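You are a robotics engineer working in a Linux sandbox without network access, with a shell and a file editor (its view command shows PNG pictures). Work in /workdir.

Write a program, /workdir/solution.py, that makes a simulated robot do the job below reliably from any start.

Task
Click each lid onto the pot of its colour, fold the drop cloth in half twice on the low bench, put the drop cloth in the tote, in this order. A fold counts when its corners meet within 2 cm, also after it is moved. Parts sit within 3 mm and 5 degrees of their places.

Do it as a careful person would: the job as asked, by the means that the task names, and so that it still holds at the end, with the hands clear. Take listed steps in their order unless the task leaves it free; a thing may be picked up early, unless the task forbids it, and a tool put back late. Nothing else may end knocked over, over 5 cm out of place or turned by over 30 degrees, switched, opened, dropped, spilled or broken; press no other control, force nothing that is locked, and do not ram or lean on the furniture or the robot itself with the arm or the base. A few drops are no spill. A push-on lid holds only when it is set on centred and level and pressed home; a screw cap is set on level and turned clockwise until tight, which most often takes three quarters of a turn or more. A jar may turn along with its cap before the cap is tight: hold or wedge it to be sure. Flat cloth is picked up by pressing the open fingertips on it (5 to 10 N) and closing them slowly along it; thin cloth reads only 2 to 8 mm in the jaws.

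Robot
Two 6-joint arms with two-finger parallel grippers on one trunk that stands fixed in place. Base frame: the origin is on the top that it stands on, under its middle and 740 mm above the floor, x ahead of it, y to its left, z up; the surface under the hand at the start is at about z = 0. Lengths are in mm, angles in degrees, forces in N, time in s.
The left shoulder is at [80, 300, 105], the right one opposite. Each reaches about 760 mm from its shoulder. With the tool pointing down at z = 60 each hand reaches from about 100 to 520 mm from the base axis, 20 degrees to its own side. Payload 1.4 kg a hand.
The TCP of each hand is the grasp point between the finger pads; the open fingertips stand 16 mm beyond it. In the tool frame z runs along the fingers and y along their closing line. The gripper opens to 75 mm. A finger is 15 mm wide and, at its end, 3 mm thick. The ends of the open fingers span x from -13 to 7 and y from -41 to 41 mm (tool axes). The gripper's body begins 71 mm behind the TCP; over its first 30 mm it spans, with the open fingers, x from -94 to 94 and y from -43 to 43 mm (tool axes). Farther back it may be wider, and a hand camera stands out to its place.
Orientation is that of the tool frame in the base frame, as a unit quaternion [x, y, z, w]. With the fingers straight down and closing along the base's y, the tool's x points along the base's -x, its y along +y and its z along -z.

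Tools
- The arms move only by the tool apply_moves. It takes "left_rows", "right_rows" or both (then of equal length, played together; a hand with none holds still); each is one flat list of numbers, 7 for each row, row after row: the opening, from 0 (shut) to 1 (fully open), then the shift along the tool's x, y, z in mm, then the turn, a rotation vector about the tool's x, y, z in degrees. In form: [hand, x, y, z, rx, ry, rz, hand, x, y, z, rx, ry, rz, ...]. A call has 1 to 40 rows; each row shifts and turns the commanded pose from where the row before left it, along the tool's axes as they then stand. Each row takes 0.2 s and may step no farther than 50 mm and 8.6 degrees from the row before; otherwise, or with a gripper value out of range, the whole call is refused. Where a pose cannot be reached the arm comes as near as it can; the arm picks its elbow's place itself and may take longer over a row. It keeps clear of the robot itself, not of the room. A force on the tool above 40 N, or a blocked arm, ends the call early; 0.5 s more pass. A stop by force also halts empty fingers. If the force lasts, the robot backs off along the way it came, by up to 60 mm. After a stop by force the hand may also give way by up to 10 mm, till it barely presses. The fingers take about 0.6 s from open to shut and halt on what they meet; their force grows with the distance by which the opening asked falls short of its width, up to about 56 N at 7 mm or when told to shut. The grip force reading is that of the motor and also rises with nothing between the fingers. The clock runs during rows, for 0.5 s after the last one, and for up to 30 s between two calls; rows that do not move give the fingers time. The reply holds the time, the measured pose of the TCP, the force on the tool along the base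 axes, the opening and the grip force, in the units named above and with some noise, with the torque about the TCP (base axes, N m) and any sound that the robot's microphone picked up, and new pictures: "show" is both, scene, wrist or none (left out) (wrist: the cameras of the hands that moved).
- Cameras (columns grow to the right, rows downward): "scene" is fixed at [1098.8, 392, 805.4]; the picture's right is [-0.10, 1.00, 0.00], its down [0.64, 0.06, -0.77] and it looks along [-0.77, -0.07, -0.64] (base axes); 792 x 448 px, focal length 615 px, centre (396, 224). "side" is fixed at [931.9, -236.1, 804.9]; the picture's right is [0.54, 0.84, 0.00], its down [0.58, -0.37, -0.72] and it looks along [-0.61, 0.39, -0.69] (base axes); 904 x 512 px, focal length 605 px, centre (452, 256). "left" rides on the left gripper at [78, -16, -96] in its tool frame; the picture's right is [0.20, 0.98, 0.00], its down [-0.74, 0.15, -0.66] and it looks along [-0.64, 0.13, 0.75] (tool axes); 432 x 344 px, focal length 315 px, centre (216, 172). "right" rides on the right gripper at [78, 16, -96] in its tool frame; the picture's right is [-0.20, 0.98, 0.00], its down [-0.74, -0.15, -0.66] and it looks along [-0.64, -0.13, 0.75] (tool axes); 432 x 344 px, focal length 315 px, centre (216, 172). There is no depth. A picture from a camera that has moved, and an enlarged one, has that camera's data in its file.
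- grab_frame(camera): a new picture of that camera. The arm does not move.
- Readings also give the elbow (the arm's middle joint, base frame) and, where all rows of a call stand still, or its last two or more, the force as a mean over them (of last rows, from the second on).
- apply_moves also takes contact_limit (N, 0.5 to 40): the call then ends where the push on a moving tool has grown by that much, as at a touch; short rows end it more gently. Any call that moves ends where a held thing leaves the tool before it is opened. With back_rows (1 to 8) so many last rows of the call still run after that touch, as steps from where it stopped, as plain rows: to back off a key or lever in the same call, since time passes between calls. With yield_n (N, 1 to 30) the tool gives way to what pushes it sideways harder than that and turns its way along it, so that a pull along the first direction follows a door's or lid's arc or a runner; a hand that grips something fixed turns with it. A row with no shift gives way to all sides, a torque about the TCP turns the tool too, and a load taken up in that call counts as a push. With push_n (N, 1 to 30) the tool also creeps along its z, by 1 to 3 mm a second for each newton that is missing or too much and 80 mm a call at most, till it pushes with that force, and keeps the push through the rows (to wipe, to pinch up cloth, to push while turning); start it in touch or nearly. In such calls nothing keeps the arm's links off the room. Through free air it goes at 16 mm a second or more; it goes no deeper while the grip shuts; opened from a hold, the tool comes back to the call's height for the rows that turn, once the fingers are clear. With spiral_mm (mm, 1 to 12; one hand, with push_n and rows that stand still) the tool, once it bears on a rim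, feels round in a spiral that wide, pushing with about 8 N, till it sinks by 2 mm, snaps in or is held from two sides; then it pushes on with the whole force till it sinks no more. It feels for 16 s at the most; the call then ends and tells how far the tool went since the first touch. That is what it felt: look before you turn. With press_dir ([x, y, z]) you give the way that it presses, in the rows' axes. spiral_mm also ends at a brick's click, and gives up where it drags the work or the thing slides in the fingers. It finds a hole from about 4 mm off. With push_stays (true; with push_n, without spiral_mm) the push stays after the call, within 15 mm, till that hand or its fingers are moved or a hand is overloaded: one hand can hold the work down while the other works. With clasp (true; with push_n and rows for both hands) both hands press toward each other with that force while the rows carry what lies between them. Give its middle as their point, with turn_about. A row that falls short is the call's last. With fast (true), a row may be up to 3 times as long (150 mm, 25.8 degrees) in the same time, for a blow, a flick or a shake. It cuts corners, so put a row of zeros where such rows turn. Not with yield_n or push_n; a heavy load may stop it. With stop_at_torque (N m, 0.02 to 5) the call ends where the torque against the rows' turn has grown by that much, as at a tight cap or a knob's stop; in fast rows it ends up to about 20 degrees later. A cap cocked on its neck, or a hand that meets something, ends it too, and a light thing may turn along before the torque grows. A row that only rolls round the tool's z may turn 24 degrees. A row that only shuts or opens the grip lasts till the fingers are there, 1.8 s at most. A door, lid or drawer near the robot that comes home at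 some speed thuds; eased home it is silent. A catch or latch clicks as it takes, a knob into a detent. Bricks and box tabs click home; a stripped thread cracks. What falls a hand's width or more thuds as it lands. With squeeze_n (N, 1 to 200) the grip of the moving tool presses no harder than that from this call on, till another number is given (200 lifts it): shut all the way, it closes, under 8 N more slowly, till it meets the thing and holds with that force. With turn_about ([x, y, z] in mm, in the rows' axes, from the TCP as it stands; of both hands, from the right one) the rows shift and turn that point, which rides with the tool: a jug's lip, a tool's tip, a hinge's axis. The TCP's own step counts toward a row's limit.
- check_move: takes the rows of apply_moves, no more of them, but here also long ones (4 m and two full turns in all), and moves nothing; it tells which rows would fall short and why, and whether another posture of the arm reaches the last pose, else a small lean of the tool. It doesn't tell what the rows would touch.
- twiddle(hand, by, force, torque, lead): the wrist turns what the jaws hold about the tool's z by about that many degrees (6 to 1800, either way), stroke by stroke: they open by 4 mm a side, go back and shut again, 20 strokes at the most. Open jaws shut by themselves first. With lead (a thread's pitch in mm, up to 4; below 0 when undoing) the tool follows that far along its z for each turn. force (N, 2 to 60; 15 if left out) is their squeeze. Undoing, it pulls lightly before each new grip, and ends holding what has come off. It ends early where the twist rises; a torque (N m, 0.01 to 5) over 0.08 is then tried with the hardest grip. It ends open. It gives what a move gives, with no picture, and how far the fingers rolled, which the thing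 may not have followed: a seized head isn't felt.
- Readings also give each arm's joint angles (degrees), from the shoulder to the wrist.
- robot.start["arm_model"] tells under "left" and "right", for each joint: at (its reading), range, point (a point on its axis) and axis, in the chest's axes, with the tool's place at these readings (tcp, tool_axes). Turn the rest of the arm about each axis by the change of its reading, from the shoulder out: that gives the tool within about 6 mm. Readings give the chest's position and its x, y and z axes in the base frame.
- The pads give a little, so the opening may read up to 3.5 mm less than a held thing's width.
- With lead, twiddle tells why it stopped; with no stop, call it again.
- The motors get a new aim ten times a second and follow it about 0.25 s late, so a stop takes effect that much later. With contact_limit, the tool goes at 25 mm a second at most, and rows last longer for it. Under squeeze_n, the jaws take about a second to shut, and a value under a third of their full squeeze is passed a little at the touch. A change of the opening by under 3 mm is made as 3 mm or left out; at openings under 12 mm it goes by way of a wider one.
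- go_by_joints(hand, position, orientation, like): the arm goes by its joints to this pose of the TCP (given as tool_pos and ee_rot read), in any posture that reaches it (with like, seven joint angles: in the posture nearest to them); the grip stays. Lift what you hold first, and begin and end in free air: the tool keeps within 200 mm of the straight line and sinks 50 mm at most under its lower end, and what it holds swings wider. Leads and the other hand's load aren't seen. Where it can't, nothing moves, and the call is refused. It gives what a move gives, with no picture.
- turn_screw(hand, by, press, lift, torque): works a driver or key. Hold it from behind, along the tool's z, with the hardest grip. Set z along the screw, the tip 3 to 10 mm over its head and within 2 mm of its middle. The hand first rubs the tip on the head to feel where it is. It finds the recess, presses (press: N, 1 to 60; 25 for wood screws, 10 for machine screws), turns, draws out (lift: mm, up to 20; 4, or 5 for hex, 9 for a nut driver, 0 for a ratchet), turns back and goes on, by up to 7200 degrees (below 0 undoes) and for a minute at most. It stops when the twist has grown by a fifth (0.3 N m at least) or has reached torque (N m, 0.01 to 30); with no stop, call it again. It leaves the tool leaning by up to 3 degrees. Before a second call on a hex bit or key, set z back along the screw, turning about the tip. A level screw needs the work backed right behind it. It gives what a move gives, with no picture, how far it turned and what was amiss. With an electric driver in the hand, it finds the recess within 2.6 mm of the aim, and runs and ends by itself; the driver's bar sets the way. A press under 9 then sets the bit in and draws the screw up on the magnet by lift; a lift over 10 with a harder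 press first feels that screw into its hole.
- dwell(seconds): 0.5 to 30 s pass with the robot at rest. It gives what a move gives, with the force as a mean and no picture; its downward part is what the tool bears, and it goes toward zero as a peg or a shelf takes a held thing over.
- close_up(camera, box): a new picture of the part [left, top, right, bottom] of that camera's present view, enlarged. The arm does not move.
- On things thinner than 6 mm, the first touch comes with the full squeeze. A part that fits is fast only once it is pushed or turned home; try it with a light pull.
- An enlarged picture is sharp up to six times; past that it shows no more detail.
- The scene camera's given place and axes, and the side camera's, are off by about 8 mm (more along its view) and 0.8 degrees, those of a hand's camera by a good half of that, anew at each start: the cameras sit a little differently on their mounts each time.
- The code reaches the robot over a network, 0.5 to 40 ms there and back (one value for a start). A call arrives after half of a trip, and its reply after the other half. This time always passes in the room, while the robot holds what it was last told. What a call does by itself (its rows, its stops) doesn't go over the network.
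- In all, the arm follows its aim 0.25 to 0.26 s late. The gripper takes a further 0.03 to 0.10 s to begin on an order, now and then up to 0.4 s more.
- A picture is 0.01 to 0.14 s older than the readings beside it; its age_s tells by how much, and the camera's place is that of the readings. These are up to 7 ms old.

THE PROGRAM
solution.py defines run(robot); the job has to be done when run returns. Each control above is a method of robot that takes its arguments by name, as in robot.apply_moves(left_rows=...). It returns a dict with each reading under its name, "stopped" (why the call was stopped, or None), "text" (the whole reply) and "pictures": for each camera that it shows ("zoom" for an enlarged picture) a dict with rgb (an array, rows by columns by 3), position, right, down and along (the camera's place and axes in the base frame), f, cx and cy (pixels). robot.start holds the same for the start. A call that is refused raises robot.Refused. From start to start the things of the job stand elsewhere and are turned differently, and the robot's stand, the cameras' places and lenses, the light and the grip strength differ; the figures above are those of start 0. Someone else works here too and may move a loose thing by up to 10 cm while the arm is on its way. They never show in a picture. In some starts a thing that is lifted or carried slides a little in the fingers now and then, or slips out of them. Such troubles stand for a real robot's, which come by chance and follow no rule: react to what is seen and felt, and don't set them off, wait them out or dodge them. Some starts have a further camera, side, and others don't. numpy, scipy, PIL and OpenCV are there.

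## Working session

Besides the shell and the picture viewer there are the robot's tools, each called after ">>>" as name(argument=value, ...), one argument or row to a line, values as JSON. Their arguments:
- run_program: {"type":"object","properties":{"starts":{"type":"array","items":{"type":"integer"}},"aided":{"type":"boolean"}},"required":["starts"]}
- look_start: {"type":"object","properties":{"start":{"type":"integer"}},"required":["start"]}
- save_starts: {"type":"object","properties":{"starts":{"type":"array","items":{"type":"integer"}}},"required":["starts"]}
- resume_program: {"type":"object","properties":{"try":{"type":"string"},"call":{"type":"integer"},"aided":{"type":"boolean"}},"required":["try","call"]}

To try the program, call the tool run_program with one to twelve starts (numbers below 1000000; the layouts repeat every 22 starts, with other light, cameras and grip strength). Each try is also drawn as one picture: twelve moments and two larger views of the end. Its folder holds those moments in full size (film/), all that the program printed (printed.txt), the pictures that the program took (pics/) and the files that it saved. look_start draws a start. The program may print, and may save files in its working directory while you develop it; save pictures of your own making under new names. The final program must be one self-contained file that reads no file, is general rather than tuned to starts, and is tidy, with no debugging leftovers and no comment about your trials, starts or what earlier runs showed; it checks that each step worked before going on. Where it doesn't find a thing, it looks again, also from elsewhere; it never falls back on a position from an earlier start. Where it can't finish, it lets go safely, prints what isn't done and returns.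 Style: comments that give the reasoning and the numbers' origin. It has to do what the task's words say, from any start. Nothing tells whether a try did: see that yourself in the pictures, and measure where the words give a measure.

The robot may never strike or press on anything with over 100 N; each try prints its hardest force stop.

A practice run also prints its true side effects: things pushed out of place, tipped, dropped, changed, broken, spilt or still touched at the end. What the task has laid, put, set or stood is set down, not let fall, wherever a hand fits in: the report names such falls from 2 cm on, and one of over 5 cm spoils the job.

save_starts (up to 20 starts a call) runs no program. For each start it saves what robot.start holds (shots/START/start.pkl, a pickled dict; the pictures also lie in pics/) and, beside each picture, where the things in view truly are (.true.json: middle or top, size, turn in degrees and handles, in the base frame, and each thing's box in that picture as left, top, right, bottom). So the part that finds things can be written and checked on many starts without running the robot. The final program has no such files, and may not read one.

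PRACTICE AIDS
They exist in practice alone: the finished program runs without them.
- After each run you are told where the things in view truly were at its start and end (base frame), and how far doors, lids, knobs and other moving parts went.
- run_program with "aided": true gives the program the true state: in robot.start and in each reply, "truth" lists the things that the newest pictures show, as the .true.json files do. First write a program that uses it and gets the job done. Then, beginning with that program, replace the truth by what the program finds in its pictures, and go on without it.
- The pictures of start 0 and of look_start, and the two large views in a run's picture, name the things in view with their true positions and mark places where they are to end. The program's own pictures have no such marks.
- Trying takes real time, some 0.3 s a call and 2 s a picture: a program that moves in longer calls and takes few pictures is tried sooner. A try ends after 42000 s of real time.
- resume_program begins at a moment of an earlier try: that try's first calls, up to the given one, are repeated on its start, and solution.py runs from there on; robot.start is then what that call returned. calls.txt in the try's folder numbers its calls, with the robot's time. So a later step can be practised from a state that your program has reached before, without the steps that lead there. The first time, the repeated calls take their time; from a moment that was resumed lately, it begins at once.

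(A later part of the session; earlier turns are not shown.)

View /workdir/view/a.png

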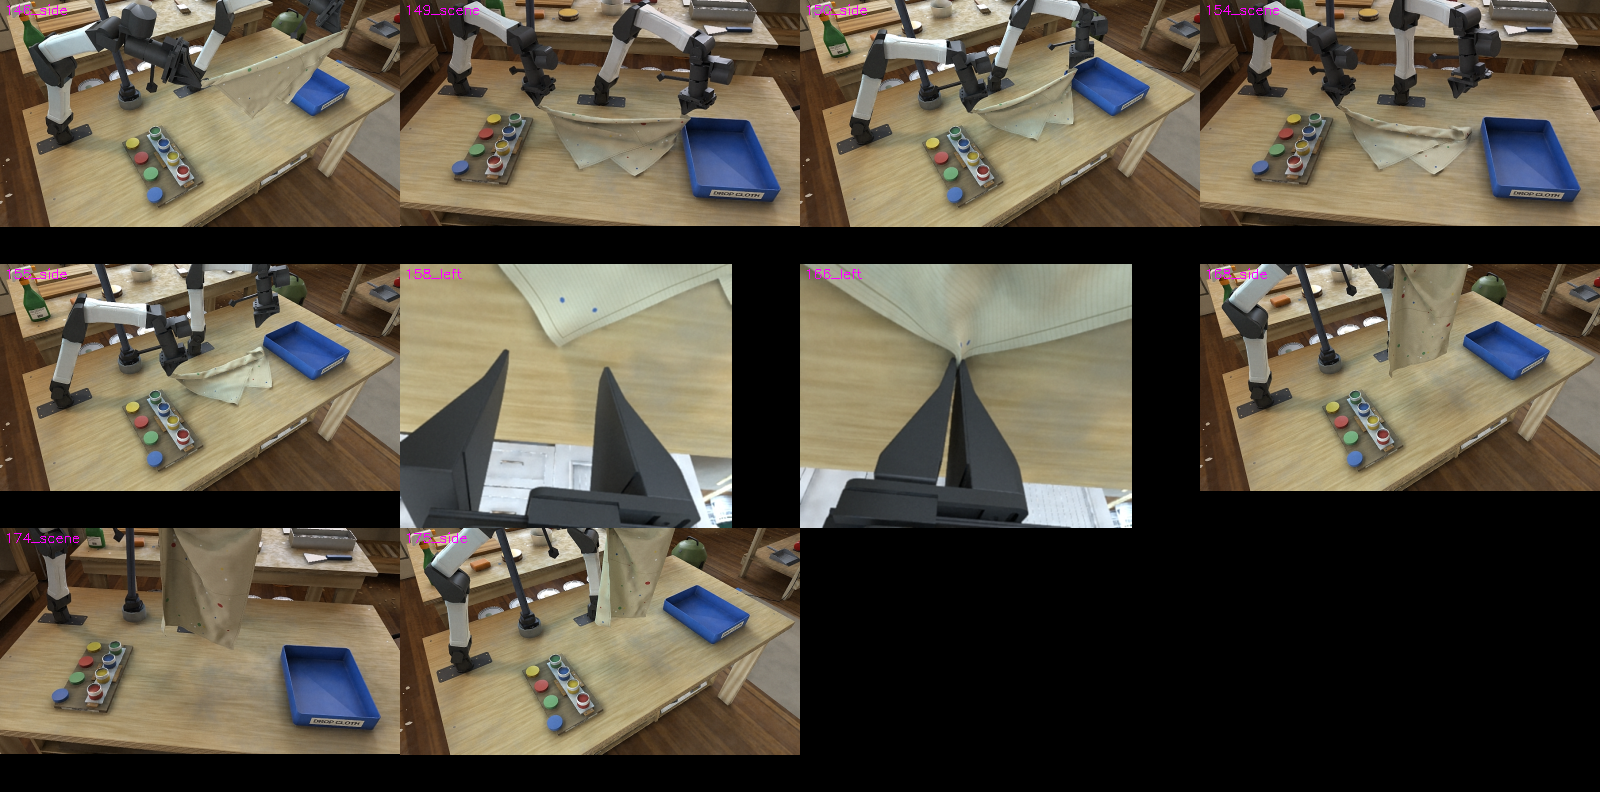

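```bash
cd /workdir/dev && ls -la --time-style=full-iso ../runs/035_*/printed.txt ../runs/035_*/replies.pkl | awk '{print $7,$9}' | head -30; cat > v1.py <<'EOF'
from kept import *
S=shots('035')
ims=[]
for st in sorted({s.name.split(':')[0] for s in S}):
    h=[s for s in S if s.name.split(':')[0]==st and s.hand]
    for s in (h[0],h[3]): ims.append(label(cv2.resize(s.rgb,None,fx=.74,fy=.74,interpolation=cv2.INTER_AREA),s.name))
sheet(ims,6,'/workdir/view/a.png')
EOF
python3 v1.py
```

```text
03:29:48.467799991 ../runs/035_start1/printed.txt
03:30:11.679517894 ../runs/035_start1/replies.pkl
03:29:43.757862911 ../runs/035_start11/printed.txt
03:30:03.998299440 ../runs/035_start11/replies.pkl
03:29:46.413863023 ../runs/035_start15/printed.txt
03:30:08.613416201 ../runs/035_start15/replies.pkl
03:29:49.027052101 ../runs/035_start16/printed.txt
03:30:16.109958122 ../runs/035_start16/replies.pkl
03:28:04.625858729 ../runs/035_start17/printed.txt
03:28:04.517858725 ../runs/035_start17/replies.pkl
03:29:26.901862200 ../runs/035_start18/printed.txt
03:29:49.826313523 ../runs/035_start18/replies.pkl
03:28:04.845858739 ../runs/035_start20/printed.txt
03:28:04.789858736 ../runs/035_start20/replies.pkl
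03:29:37.613862651 ../runs/035_start26/printed.txt
03:30:01.428606792 ../runs/035_start26/replies.pkl
03:29:31.877862409 ../runs/035_start31/printed.txt
03:29:58.036754286 ../runs/035_start31/replies.pkl
03:29:22.598714378 ../runs/035_start33/printed.txt
03:29:45.462267472 ../runs/035_start33/replies.pkl
03:28:15.757859199 ../runs/035_start4/printed.txt
03:28:15.702836171 ../runs/035_start4/replies.pkl
03:29:50.812782859 ../runs/035_start5/printed.txt
03:30:16.815744677 ../runs/035_start5/replies.pkl
```

View /workdir/view/a.png

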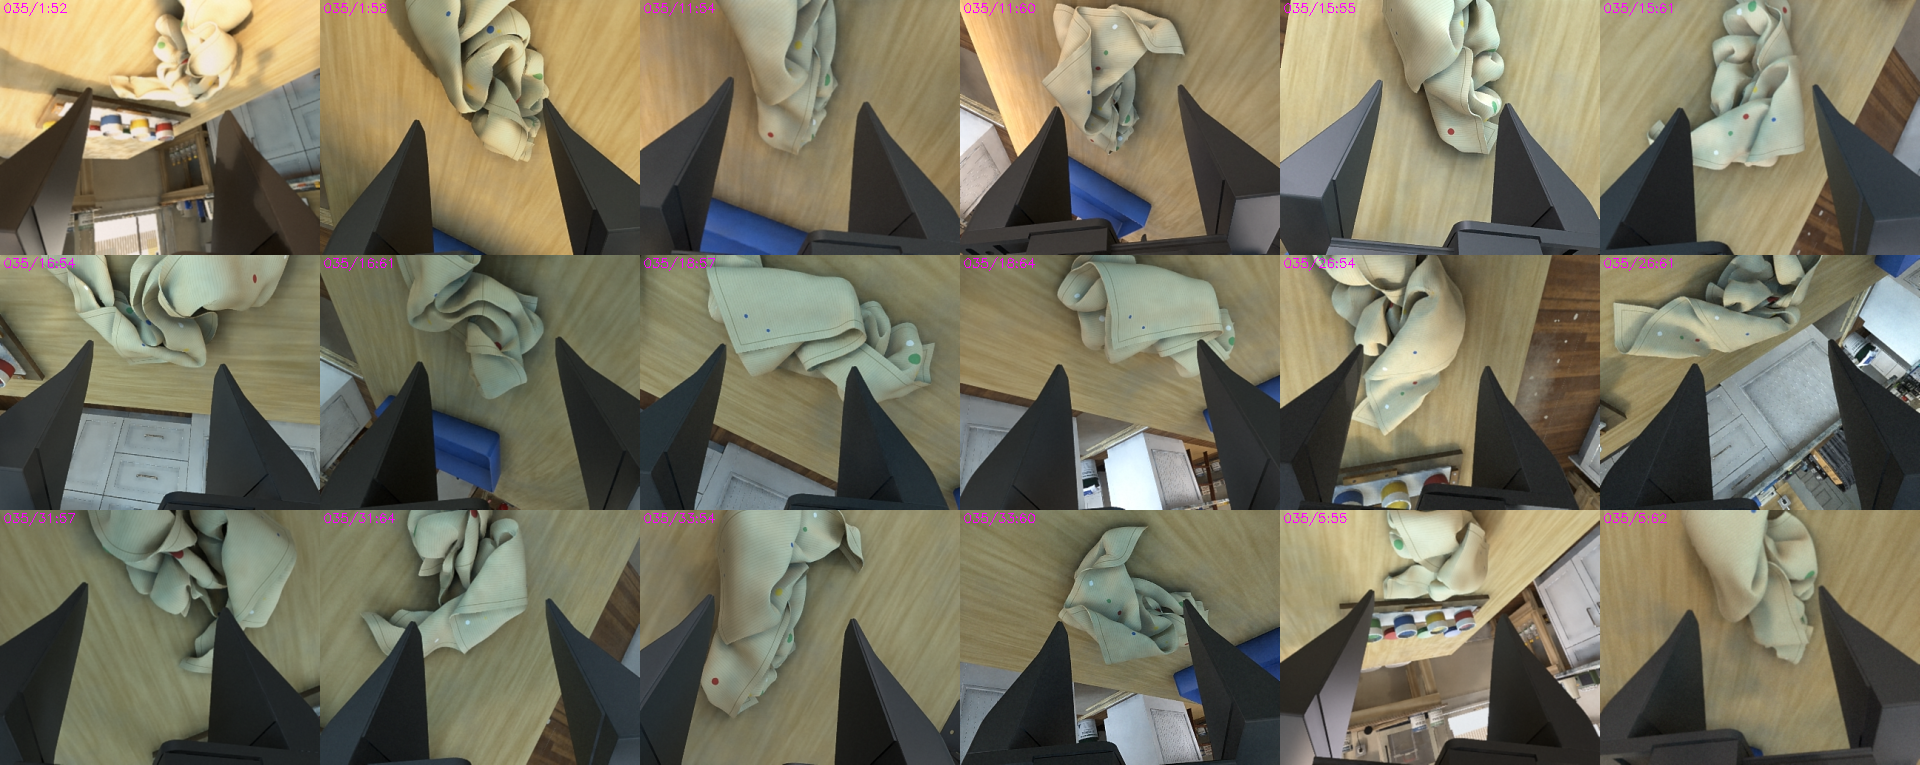

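```bash
cd /workdir/dev && cat > v2.py <<'EOF'
from kept import *
S=shots('035')
ims=[]
def feat(rgb):
    l=np.log(cv2.GaussianBlur(rgb.astype(np.float32),(0,0),1)+6)
    return l[...,2]-.5*(l[...,0]+l[...,1]), l[...,1]-l[...,0], l.mean(2)
for st in sorted({s.name.split(':')[0] for s in S}):
    h=[s for s in S if s.name.split(':')[0]==st and s.hand]
    for s in (h[0],h[3]):
        b,g,v=feat(s.rgb)
        im=np.dstack([np.clip((b+.7)/.7,0,1)*255]*3).astype(np.uint8)
        im=cv2.applyColorMap(im[...,0],cv2.COLORMAP_TURBO)[:,:,::-1].copy()
        ims.append(label(cv2.resize(im,None,fx=.74,fy=.74,interpolation=cv2.INTER_AREA),s.name))
sheet(ims,6,'/workdir/view/a.png')
EOF
python3 v2.py
```

```text
(no output)
```

View /workdir/view/a.png

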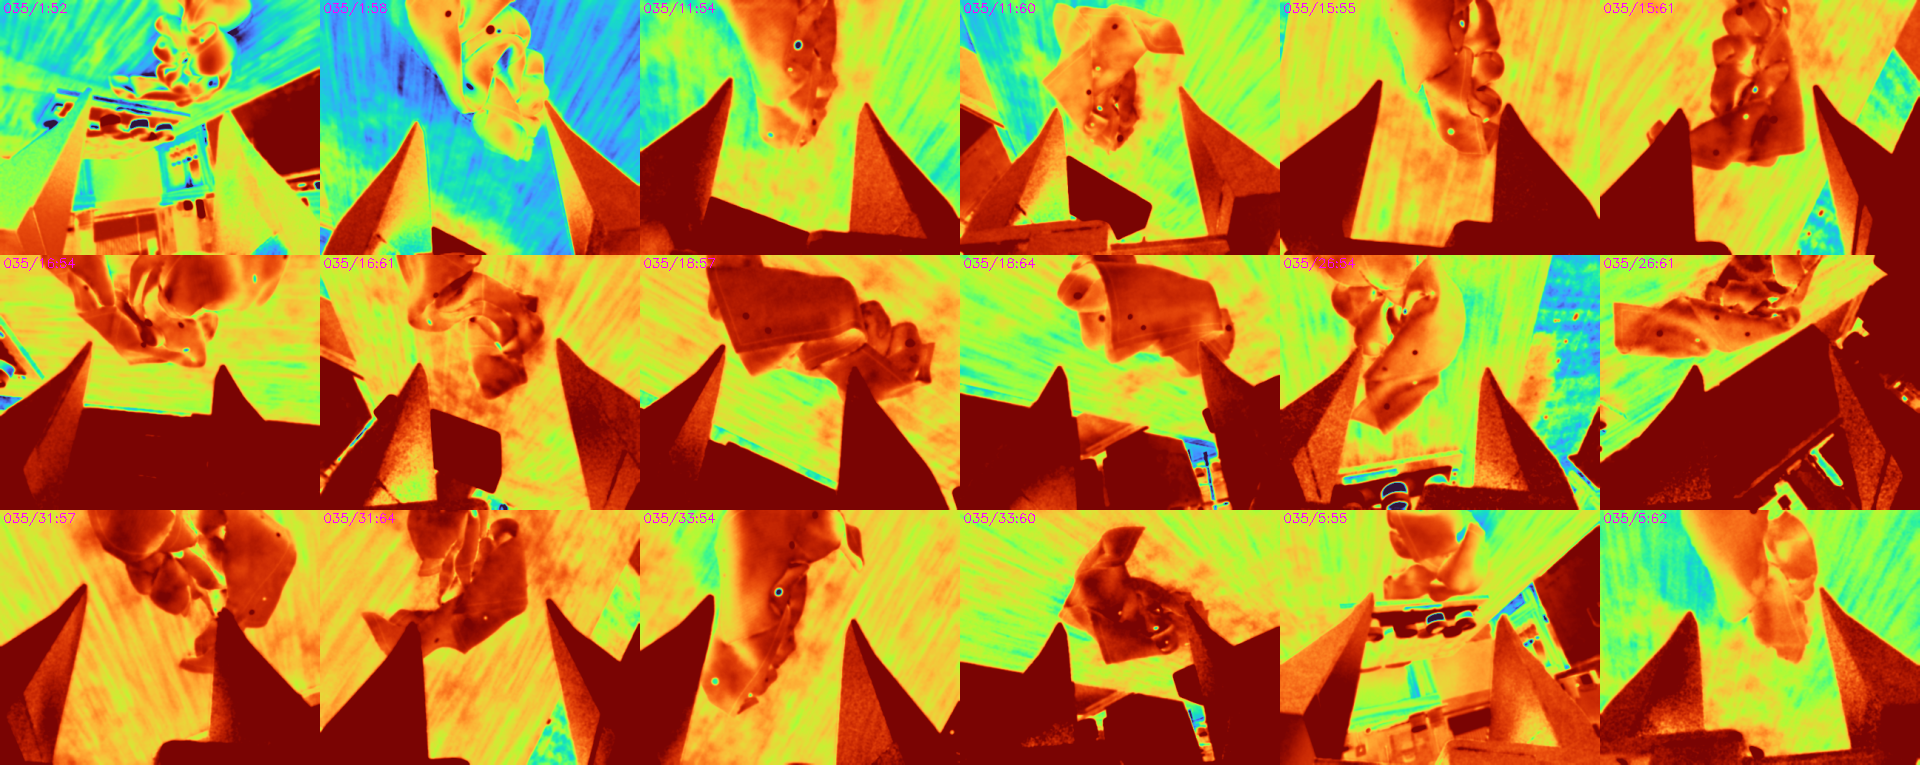

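```bash
cd /workdir && cat truth.py && python3 - <<'EOF'
from truth import things
import json,glob
for s in range(22):
    T={}
    for f in glob.glob('shots/%d/pics/*.true.json'%s):
        for t in json.load(open(f))['things']: T[t['name']]=t
    b=T['paint pot board'];t=T['tote'];c=T['drop cloth'];B=T['low bench']
    print(s,'board',b['centre'][:2],b['yaw'],'tote',t['top'][:2],t['yaw'],'cloth',c['centre'][:2],'bench',B['top'][:2],B['size'],B['yaw'])
EOF
```

```text
import json,glob
def things(s):
    out=[]
    for c in ('scene','side','left','right'):
        try: d=json.load(open(f'/workdir/shots/{s}/pics/000_{c}.true.json'))
        except FileNotFoundError: continue
        for t in d['things']:
            k={a:b for a,b in t.items() if a!='box'}
            if k not in out: out.append(k)
    return out
0 board [365.0, -35.0] 90.0 tote [348.0, 734.0] 92.0 cloth [383.0, 276.0] bench [200.0, 330.0] [1480.0, 800.0] 90.0Traceback (most recent call last):
  File "<stdin>", line 8, in <module>
KeyError: 'top'
```

```bash
cd /workdir && python3 - <<'EOF'
import json,glob
for s in range(22):
    T={}
    for f in glob.glob('shots/%d/pics/*.true.json'%s):
        for t in json.load(open(f))['things']: T[t['name']]=t
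    g=lambda n:([int(v) for v in T[n].get('top',T[n].get('centre'))[:2]],T[n].get('yaw')) if n in T else None
    B=T.get('low bench')
    print(s,'board',g('paint pot board'),'tote',g('tote'),'cloth',g('drop cloth')[0],'bench',g('low bench'),B and B['size'])
EOF
```

```text
0 board ([365, -35], 90.0) tote ([348, 734], 92.0) cloth [383, 276] bench ([200, 330], 90.0) [1480.0, 800.0]
1 board ([465, -485], 90.0) tote ([486, 257], 76.0) cloth [443, -222] bench ([300, -120], 90.0) [1480.0, 800.0]
2 board ([465, -485], 90.0) tote ([467, 241], 88.0) cloth [401, -169] bench ([300, -120], 90.0) [1480.0, 800.0]
3 board ([365, -135], 90.0) tote ([373, 594], 106.0) cloth [356, 240] bench ([200, 230], 90.0) [1480.0, 800.0]
4 board ([415, -135], 90.0) tote ([398, 597], 105.0) cloth [460, 177] bench ([250, 230], 90.0) [1480.0, 800.0]
5 board ([465, -485], 90.0) tote ([507, 243], 88.0) cloth [438, -233] bench ([300, -120], 90.0) [1480.0, 800.0]
6 board ([465, -485], 90.0) tote ([498, 195], 97.0) cloth [420, -156] bench ([300, -120], 90.0) [1480.0, 800.0]
7 board ([365, -85], 90.0) tote ([346, 700], 80.0) cloth [302, 259] bench ([200, 280], 90.0) [1480.0, 800.0]
8 board ([465, -485], 90.0) tote ([492, 191], 97.0) cloth [401, -165] bench ([300, -120], 90.0) [1480.0, 800.0]
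9 board ([365, -35], 90.0) tote ([365, 694], 95.0) cloth [347, 281] bench ([200, 330], 90.0) [1480.0, 800.0]
10 board ([465, -485], 90.0) tote ([480, 238], 87.0) cloth [420, -204] bench ([300, -120], 90.0) [1480.0, 800.0]
11 board ([415, -135], 90.0) tote ([390, 640], 82.0) cloth [388, 212] bench ([250, 230], 90.0) [1480.0, 800.0]
12 board ([415, -135], 90.0) tote ([399, 645], 72.0) cloth [375, 181] bench None None
13 board ([415, -85], 90.0) tote ([460, 671], 97.0) cloth [388, 228] bench ([250, 280], 90.0) [1480.0, 800.0]
14 board ([465, -485], 90.0) tote ([470, 280], 91.0) cloth [376, -151] bench ([300, -120], 90.0) [1480.0, 800.0]
15 board ([365, -35], 90.0) tote ([416, 680], 79.0) cloth [413, 250] bench ([200, 330], 90.0) [1480.0, 800.0]
16 board ([415, -185], 90.0) tote ([407, 605], 104.0) cloth [376, 156] bench ([250, 180], 90.0) [1480.0, 800.0]
17 board ([365, -85], 90.0) tote ([380, 607], 80.0) cloth [365, 275] bench ([200, 280], 90.0) [1480.0, 800.0]
18 board ([365, -85], 90.0) tote ([326, 707], 87.0) cloth [343, 194] bench ([200, 280], 90.0) [1480.0, 800.0]
19 board ([365, -185], 90.0) tote ([400, 551], 109.0) cloth [352, 167] bench ([200, 180], 90.0) [1480.0, 800.0]
20 board ([465, -485], 90.0) tote ([460, 272], 88.0) cloth [386, -160] bench None None
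21 board ([365, -35], 90.0) tote ([347, 678], 86.0) cloth [410, 323] bench ([200, 330], 90.0) [1480.0, 800.0]
```

```bash
cd /workdir/dev && cat > v3.py <<'EOF'
from kept import *
S=shots('035')
def ortho(s,c,half=200,step=1.25):
    t=np.arange(-half,half,step);x,y=np.meshgrid(c[0]-t,c[1]-t,indexing='ij');P=np.dstack([x,y,0*x])
    u=s.pixel(P).astype(np.float32);im=cv2.remap(s.rgb,u[...,0],u[...,1],cv2.INTER_LINEAR)
    return im,s.sees(P)
ims=[]
for name in sys.argv[1:]:
    st,k=name.split(':');s=[s for s in S if s.name.split(':')[0]=='035/'+st][int(k)]
    im,ok=ortho(s,s.middle)
    l=np.log(cv2.GaussianBlur(im.astype(np.float32),(0,0),.8)+6)
    def show(f,r):
        f=f-np.median(f[ok]);o=cv2.applyColorMap((np.clip(f/r*.5+.5,0,1)*255).astype(np.uint8),cv2.COLORMAP_TURBO)[:,:,::-1].copy();o[~ok]=0;return o
    ims+=[label(im,s.name),show(l[...,2]-.75*l[...,0],.3),show(l[...,1]-l[...,0],.1)]
sheet(ims,6,'/workdir/view/a.png')
EOF
python3 v3.py 1:0 1:3 15:1 15:2 16:0 16:5 33:1 33:5
```

```text
(no output)
```

View /workdir/view/a.png

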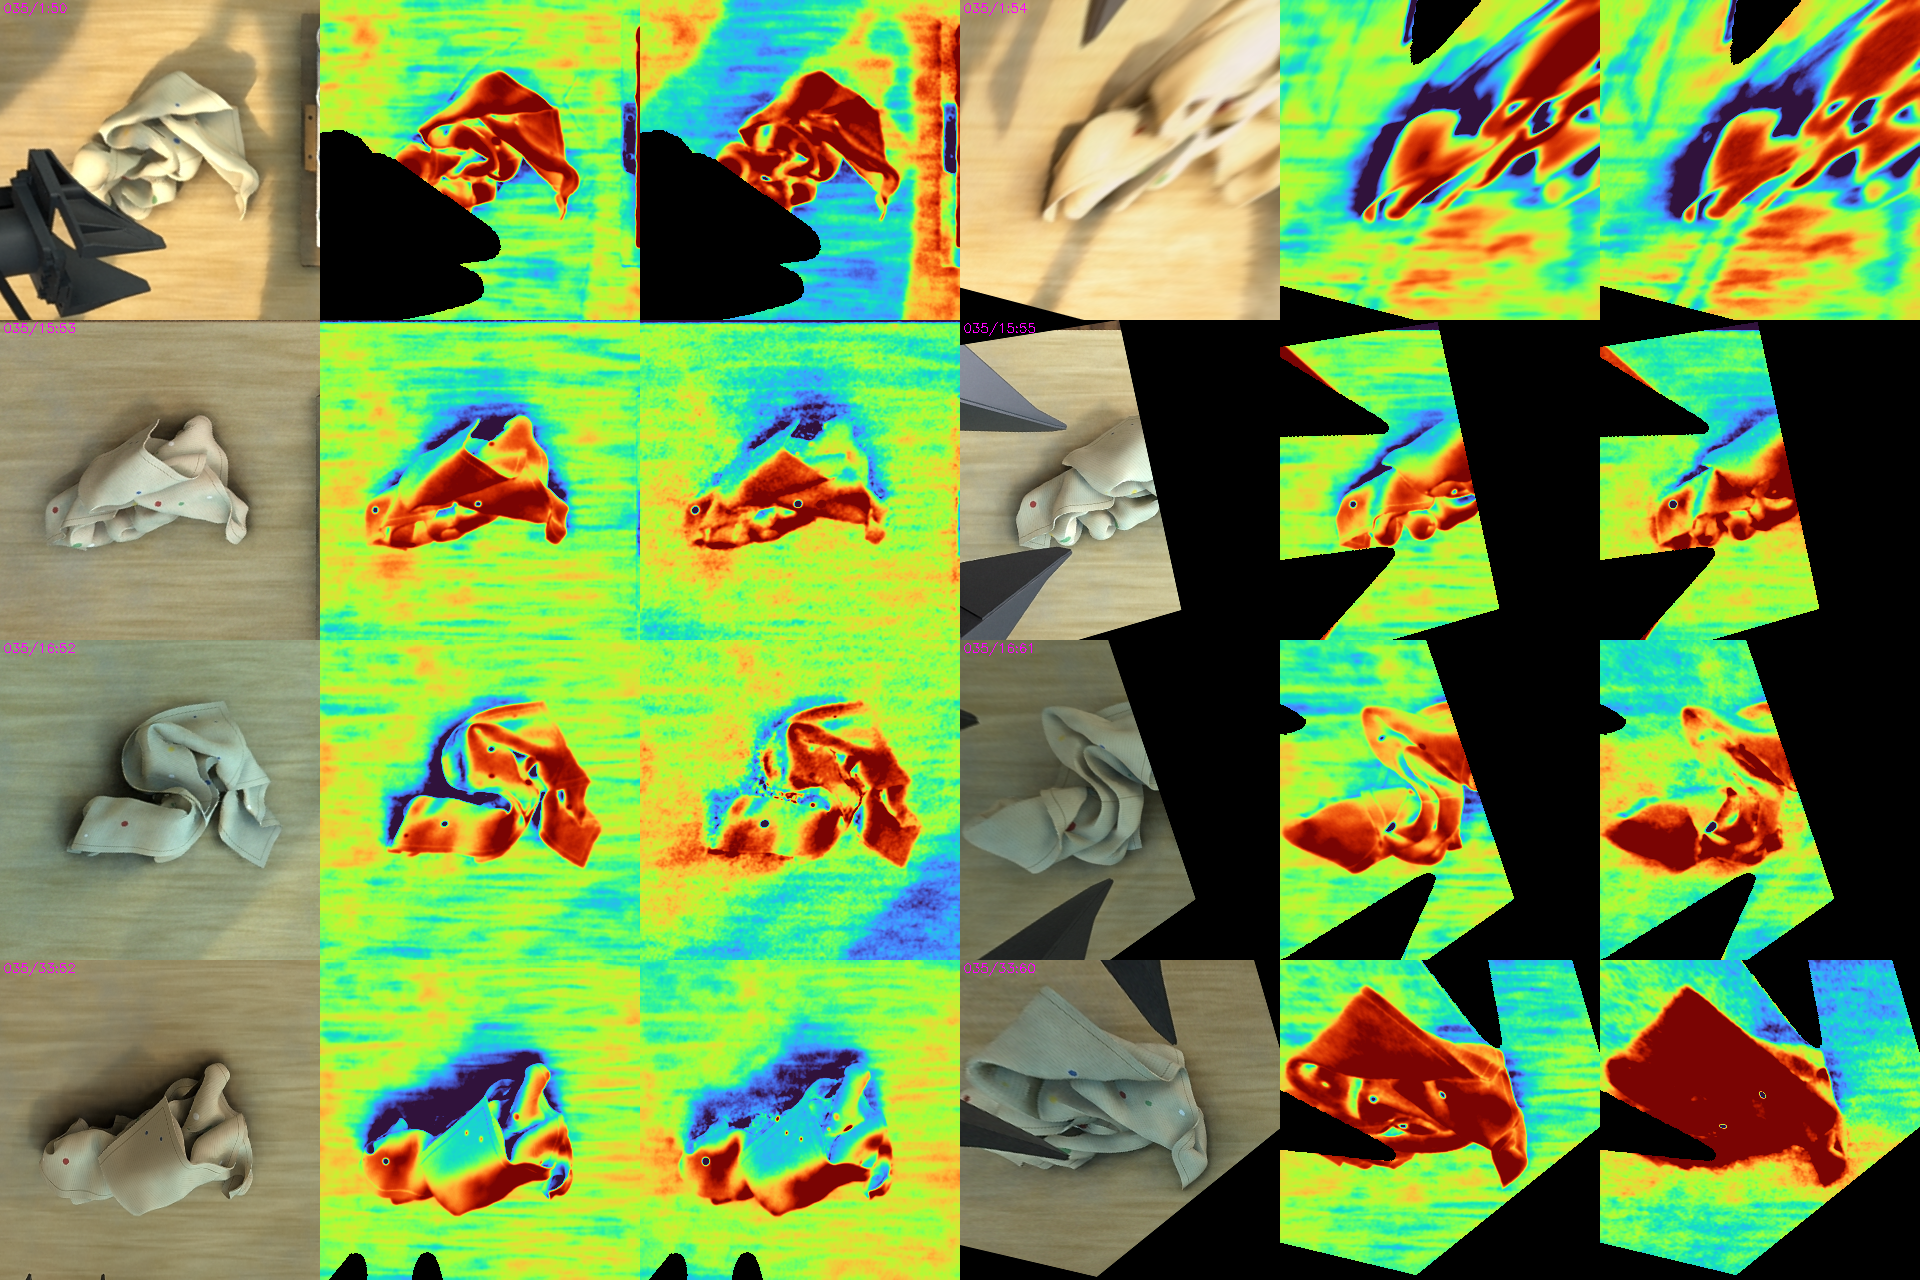

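```bash
cd /workdir && git init -q 2>/dev/null; cat > src/g_chart.py <<'EOF'


# ----------------------------------------------------------------------------
# Seeing the cloth on the bench
# ----------------------------------------------------------------------------

HEM = 9.0  # a dark stitch line runs this far inside each edge


class Corner:
    """A corner of the cloth's outline; inward is the heading of its bisector."""

    def __init__(self, place, inward):
        self.place, self.inward = at_height(place, 1.0), inward
        self.angle = 90 * DEG
        self.straight = 0.0  # the share of the worse edge that lies on a line
        self.hems = np.zeros(2)  # how dark the stitch lines are, right and left

    def edge(self, side):
        """The way along the right (-1) or left (1) edge, and the way out over it."""
        way = self.inward + side * self.angle / 2
        return along(way), along(way + side * np.pi / 2)

    @property
    def square(self):
        return abs(self.angle - 90 * DEG) < 14 * DEG and self.straight > 0.6

    @property
    def flat(self):
        """Only a true corner that lies flat shows the stitch line along both edges."""
        return self.square and self.hems.min() > 0.012

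    def __repr__(self):
        return 'Corner(%s in %.0f angle %.0f straight %.2f hems %s)' % (self.place[:2], self.inward / DEG, self.angle / DEG, self.straight, self.hems * 100)


class Chart:
    """A square of the bench as seen from above, drawn from one picture."""

    def __init__(self, shot, centre, half, room, step=1.0, z=1.0):
        self.shot, self.step = shot, step
        count = len(np.arange(-half, half + 1, step))
        self.places = square_round(centre, half, step, z).reshape(count, count, 3)
        # Things up to the pots' and the tote's height may stand in the line of sight.
        way = shot.place - self.places
        self.seen = shot.sees(self.places)
        for up in (0, 30, 62):
            self.seen &= room(self.places + way * up / way[..., 2:]) > 4
        blur = max(0.6, 0.5 * step / shot.mm_per_pixel(centre))
        rgb = cv2.GaussianBlur(shot.rgb.astype(np.float32), (0, 0), blur)
        red, self.light, blue = (np.log(shot.sample(rgb[..., c], self.places) + 6) for c in range(3))
        # Cloth that faces up is about 0.25 paler than the wood. The weight of red is the one
        # at which the warm sun and its shadows cancel.
        self.pale = blue - 0.75 * red
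        self.pale -= self.level_of_wood()
        self.cloth = np.clip((self.pale - 0.05) / 0.12, 0, 1) * self.seen

    def level_of_wood(self):
        """A plane through the commonest low values; sheen and lens shade tilt it."""
        if self.seen.sum() < 200:
            return 0.0
        offsets = (self.places - self.places.mean((0, 1)))[..., :2] / 100
        terms = np.dstack([offsets, np.ones(self.seen.shape)])
        level = np.percentile(self.pale[self.seen], 30)
        for _ in range(5):
            wood = self.seen & (np.abs(self.pale - level) < 0.08)
            a = terms[wood]
            level = terms @ np.linalg.solve(a.T @ a + np.diag([0.03, 0.03, 1e-6]) * (len(a) + 1),
                                            a.T @ self.pale[wood])
        return level

    def at(self, image, points):
        index = (np.asarray(points) - self.places[0, 0]) / self.step
        return map_coordinates(image, [index[..., 0], index[..., 1]], float, order=1)

    def corners(self, near, reach, inward, spread):
        """The corners within reach of a place that face about this way, the best first."""
        rim = cv2.morphologyEx((self.cloth > 0.5).astype(np.uint8), cv2.MORPH_GRADIENT,
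                               np.ones((5, 5), np.uint8)) > 0
        rim &= self.seen & (norm((self.places - near)[..., :2]) < reach)
        every = max(1, round(2 / self.step))
        places = self.places[::every, ::every][rim[::every, ::every]]
        headings = inward + np.arange(-spread, spread + DEG, 8 * DEG)
        fits = np.zeros((len(headings), len(places)))
        for fit, way in zip(fits, headings):
            sides = []
            for side in (-1, 1):
                ahead, out = Corner(near, way).edge(side)
                inner = np.arange(7, 40, 4)[:, None] * ahead - 3.5 * out
                outer = np.arange(-9, 40, 4)[:, None] * ahead + 4 * out
                inside, outside = (self.at(self.cloth, places[:, None] + strip).mean(1)
                                   for strip in (inner, outer))
                unseen = 1 - self.at(self.seen, places[:, None] + outer).mean(1)
                sides.append(inside - outside - 0.6 * unseen)
            fit[:] = np.minimum(*sides)
        found = []
        while fits.size and fits.max() > 0.45 and len(found) < 4:
            way, k = np.unravel_index(fits.argmax(), fits.shape)
            found.append(self.refine(Corner(places[k], headings[way])))
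            fits[:, norm(places - places[k]) < 22] = 0
        return sorted(found, key=lambda c: (c.flat, c.square), reverse=True)

    def refine(self, corner):
        """Lays the corner's two edges on the steepest steps from cloth to wood."""
        lengths = np.arange(5, 46, 1.5)
        for reach in (6, 3):
            steps = np.arange(-reach - 2, reach + 2.1, 0.5)
            lines, shares = [], []
            for side in (-1, 1):
                ahead, out = corner.edge(side)
                points = corner.place + lengths[:, None, None] * ahead + steps[:, None] * out
                pale = self.at(self.pale, points)
                drop = pale[:, :-6] - pale[:, 6:]
                found = steps[3:-3][drop.argmax(1)]
                seen = self.at(self.seen, points).min(1) > 0.9
                sharp = seen & (drop.max(1) > 0.06)
                weights, line = sharp.astype(float), np.zeros(2)
                terms = np.c_[np.ones(len(lengths)), lengths / 25]
                for _ in range(4):
                    weighted = terms.T * weights
                    line = np.linalg.solve(weighted @ terms + 0.02 * np.eye(2), weighted @ found)
                    weights = sharp / (1 + (found - terms @ line) ** 2)
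                shares.append((weights > 0.35).sum() / max(seen.sum(), 14))
                lines.append((corner.place + line[0] * out, unit(ahead + line[1] / 25 * out)))
            (a, right), (b, left) = lines
            shift = np.linalg.solve(np.c_[right[:2], -left[:2]], (b - a)[:2])[0]
            corner.place, corner.inward = a + shift * right, heading(right + left)
            corner.angle, corner.straight = np.arccos(right @ left), min(shares)
        for k, side in enumerate((-1, 1)):
            corner.hems[k] = self.stitches(corner, side, HEM + np.arange(-2, 2.1, 0.5)).max()
        return corner

    def stitches(self, corner, side, insets):
        """How much darker than their two sides lines at these insets from an edge are."""
        ahead, out = corner.edge(side)
        points = (corner.place + np.arange(12, 46, 1.5)[:, None, None] * ahead
                  - insets[:, None] * out)
        apart = max(2.0, 2.2 * self.shot.mm_per_pixel(corner.place)) * out
        middle, *sides = (self.at(self.light, points + k * apart) for k in (0, -1, 1))
        seen = self.at(self.seen, points).min(1) > 0.9
        if seen.sum() < 6:
            return 0 * insets
        return np.median((np.minimum(*sides) - middle)[seen], axis=0)


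def cloth_places(charts):
    """The places that all charts which see them show as cloth, without specks, and not far
    from the largest patch."""
    cloth = np.min([np.where(chart.seen, chart.cloth, 2) for chart in charts], 0)
    step = charts[0].step
    cloth = cv2.GaussianBlur(np.where(cloth > 1, 0, cloth), (0, 0), 2.5 / step) > 0.6
    grown = cv2.dilate(cloth.astype(np.uint8), np.ones((int(16 / step) + 1,) * 2, np.uint8))
    labels = cv2.connectedComponents(grown)[1]
    largest = np.bincount(labels[cloth], minlength=1).argmax()
    return charts[0].places[cloth & (labels == largest)]
EOF
python3 build.py exp/e3.py; cd dev; cat > v4.py <<'EOF'
from kept import *
import time
S=shots('035')
room=lambda p:np.minimum(np.minimum(590-p[...,0],p[...,0]-120),100)
ims=[]
def draw(ch,cs,k=1):
    u=ch.shot.pixel(ch.places).astype(np.float32);im=cv2.remap(ch.shot.rgb,u[...,0],u[...,1],cv2.INTER_LINEAR)
    im[~ch.seen]//=3
    e=cv2.morphologyEx((ch.cloth>.5).astype(np.uint8),cv2.MORPH_GRADIENT,np.ones((2,2),np.uint8))>0;im[e]=(im[e]*.5+[0,100,127]).astype(np.uint8)
    px=lambda p:tuple(int(round(v)) for v in ((p-ch.places[0,0])/ch.step)[[1,0]])
    for c in cs:
        for sd in(-1,1): cv2.line(im,px(c.place),px(c.place+25*c.edge(sd)[0]),(0,255,0) if c.flat else (255,255,0) if c.square else (255,0,0),1)
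    if ch.shot.corners is not None:
        for c in ch.shot.corners: cv2.circle(im,px(c),3,(255,0,255),1)
    return label(np.ascontiguousarray(im[::-1,::-1]),ch.shot.name)
if __name__=='__main__':
  for st in sorted({s.name.split(':')[0] for s in S}):
    h=[s for s in S if s.name.split(':')[0]==st]
    for s in (h[0],h[5]):
        t=time.time();ch=lib.Chart(s,s.middle,160,room);cs=ch.corners(s.middle,200,0,np.pi)
        print(s.name,'%.1f'%(time.time()-t),[(c,round(float(lib.norm(s.corners-c.place).min()))) for c in cs if c.square])
        ims.append(draw(ch,cs))
  sheet(ims,6,'/workdir/view/a.png')
EOF
python3 v4.py
```

```text
035/1:50 0.4 [(Corner([ 482.6 -142.9] in -102 angle 93 straight 0.64 hems [ -8.3 -16.4]), 91)]
035/1:58 0.3 [(Corner([355.4 -92.3] in -39 angle 81 straight 0.71 hems [ 2.1 -1.1]), 34), (Corner([ 427.9 -216.8] in 179 angle 91 straight 0.61 hems [-4.5 -2.9]), 14)]
035/11:52 0.4 []
035/11:60 0.4 [(Corner([511.6 288.5] in -174 angle 101 straight 0.93 hems [-2.3  5.5]), 109)]
035/15:53 0.3 []
035/15:61 0.3 [(Corner([543.7 230. ] in 171 angle 88 straight 1.00 hems [-2.6  5.1]), 54), (Corner([341.8 277.9] in -1 angle 98 straight 0.68 hems [-0.9 -2. ]), 55), (Corner([335.4 309.1] in 18 angle 102 straight 0.64 hems [-1.2 -2.6]), 31)]
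035/16:52 0.5 [(Corner([289.2  28.5] in 17 angle 80 straight 0.96 hems [5.1 6.1]), 6), (Corner([473.2 172.5] in -138 angle 86 straight 0.64 hems [-1.9 -3.2]), 87)]
035/16:61 0.4 [(Corner([492.4 255.9] in -130 angle 78 straight 0.86 hems [-1.6 -2.9]), 146)]
035/18:55 0.4 [(Corner([386.9 116.9] in 87 angle 90 straight 0.71 hems [-2.3 -4.9]), 74)]
035/18:64 0.3 [(Corner([457.7 229.2] in -162 angle 78 straight 0.89 hems [-1.3  0.4]), 125)]
035/26:52 0.3 [(Corner([386.   43.7] in 11 angle 83 straight 0.96 hems [3.7 3.2]), 5), (Corner([432.   16.6] in 100 angle 98 straight 1.00 hems [-1.2  3.7]), 48)]
035/26:61 0.4 [(Corner([384.4  41.6] in 9 angle 78 straight 1.00 hems [5.5 3.6]), 7)]
035/31:55 0.4 [(Corner([410.8 196.1] in 157 angle 101 straight 0.79 hems [-2.3  6. ]), 96)]
035/31:64 0.3 []
035/33:52 0.3 []
035/33:60 0.3 []
035/5:53 0.4 [(Corner([ 367.7 -376.4] in 42 angle 80 straight 0.79 hems [-1.   3.7]), 63), (Corner([ 320.9 -186.1] in -29 angle 79 straight 0.86 hems [ 7.5 -2.1]), 71)]
035/5:62 0.2 [(Corner([353.6 -90.4] in -51 angle 80 straight 0.71 hems [ 3.4 -2.2]), 32)]
```

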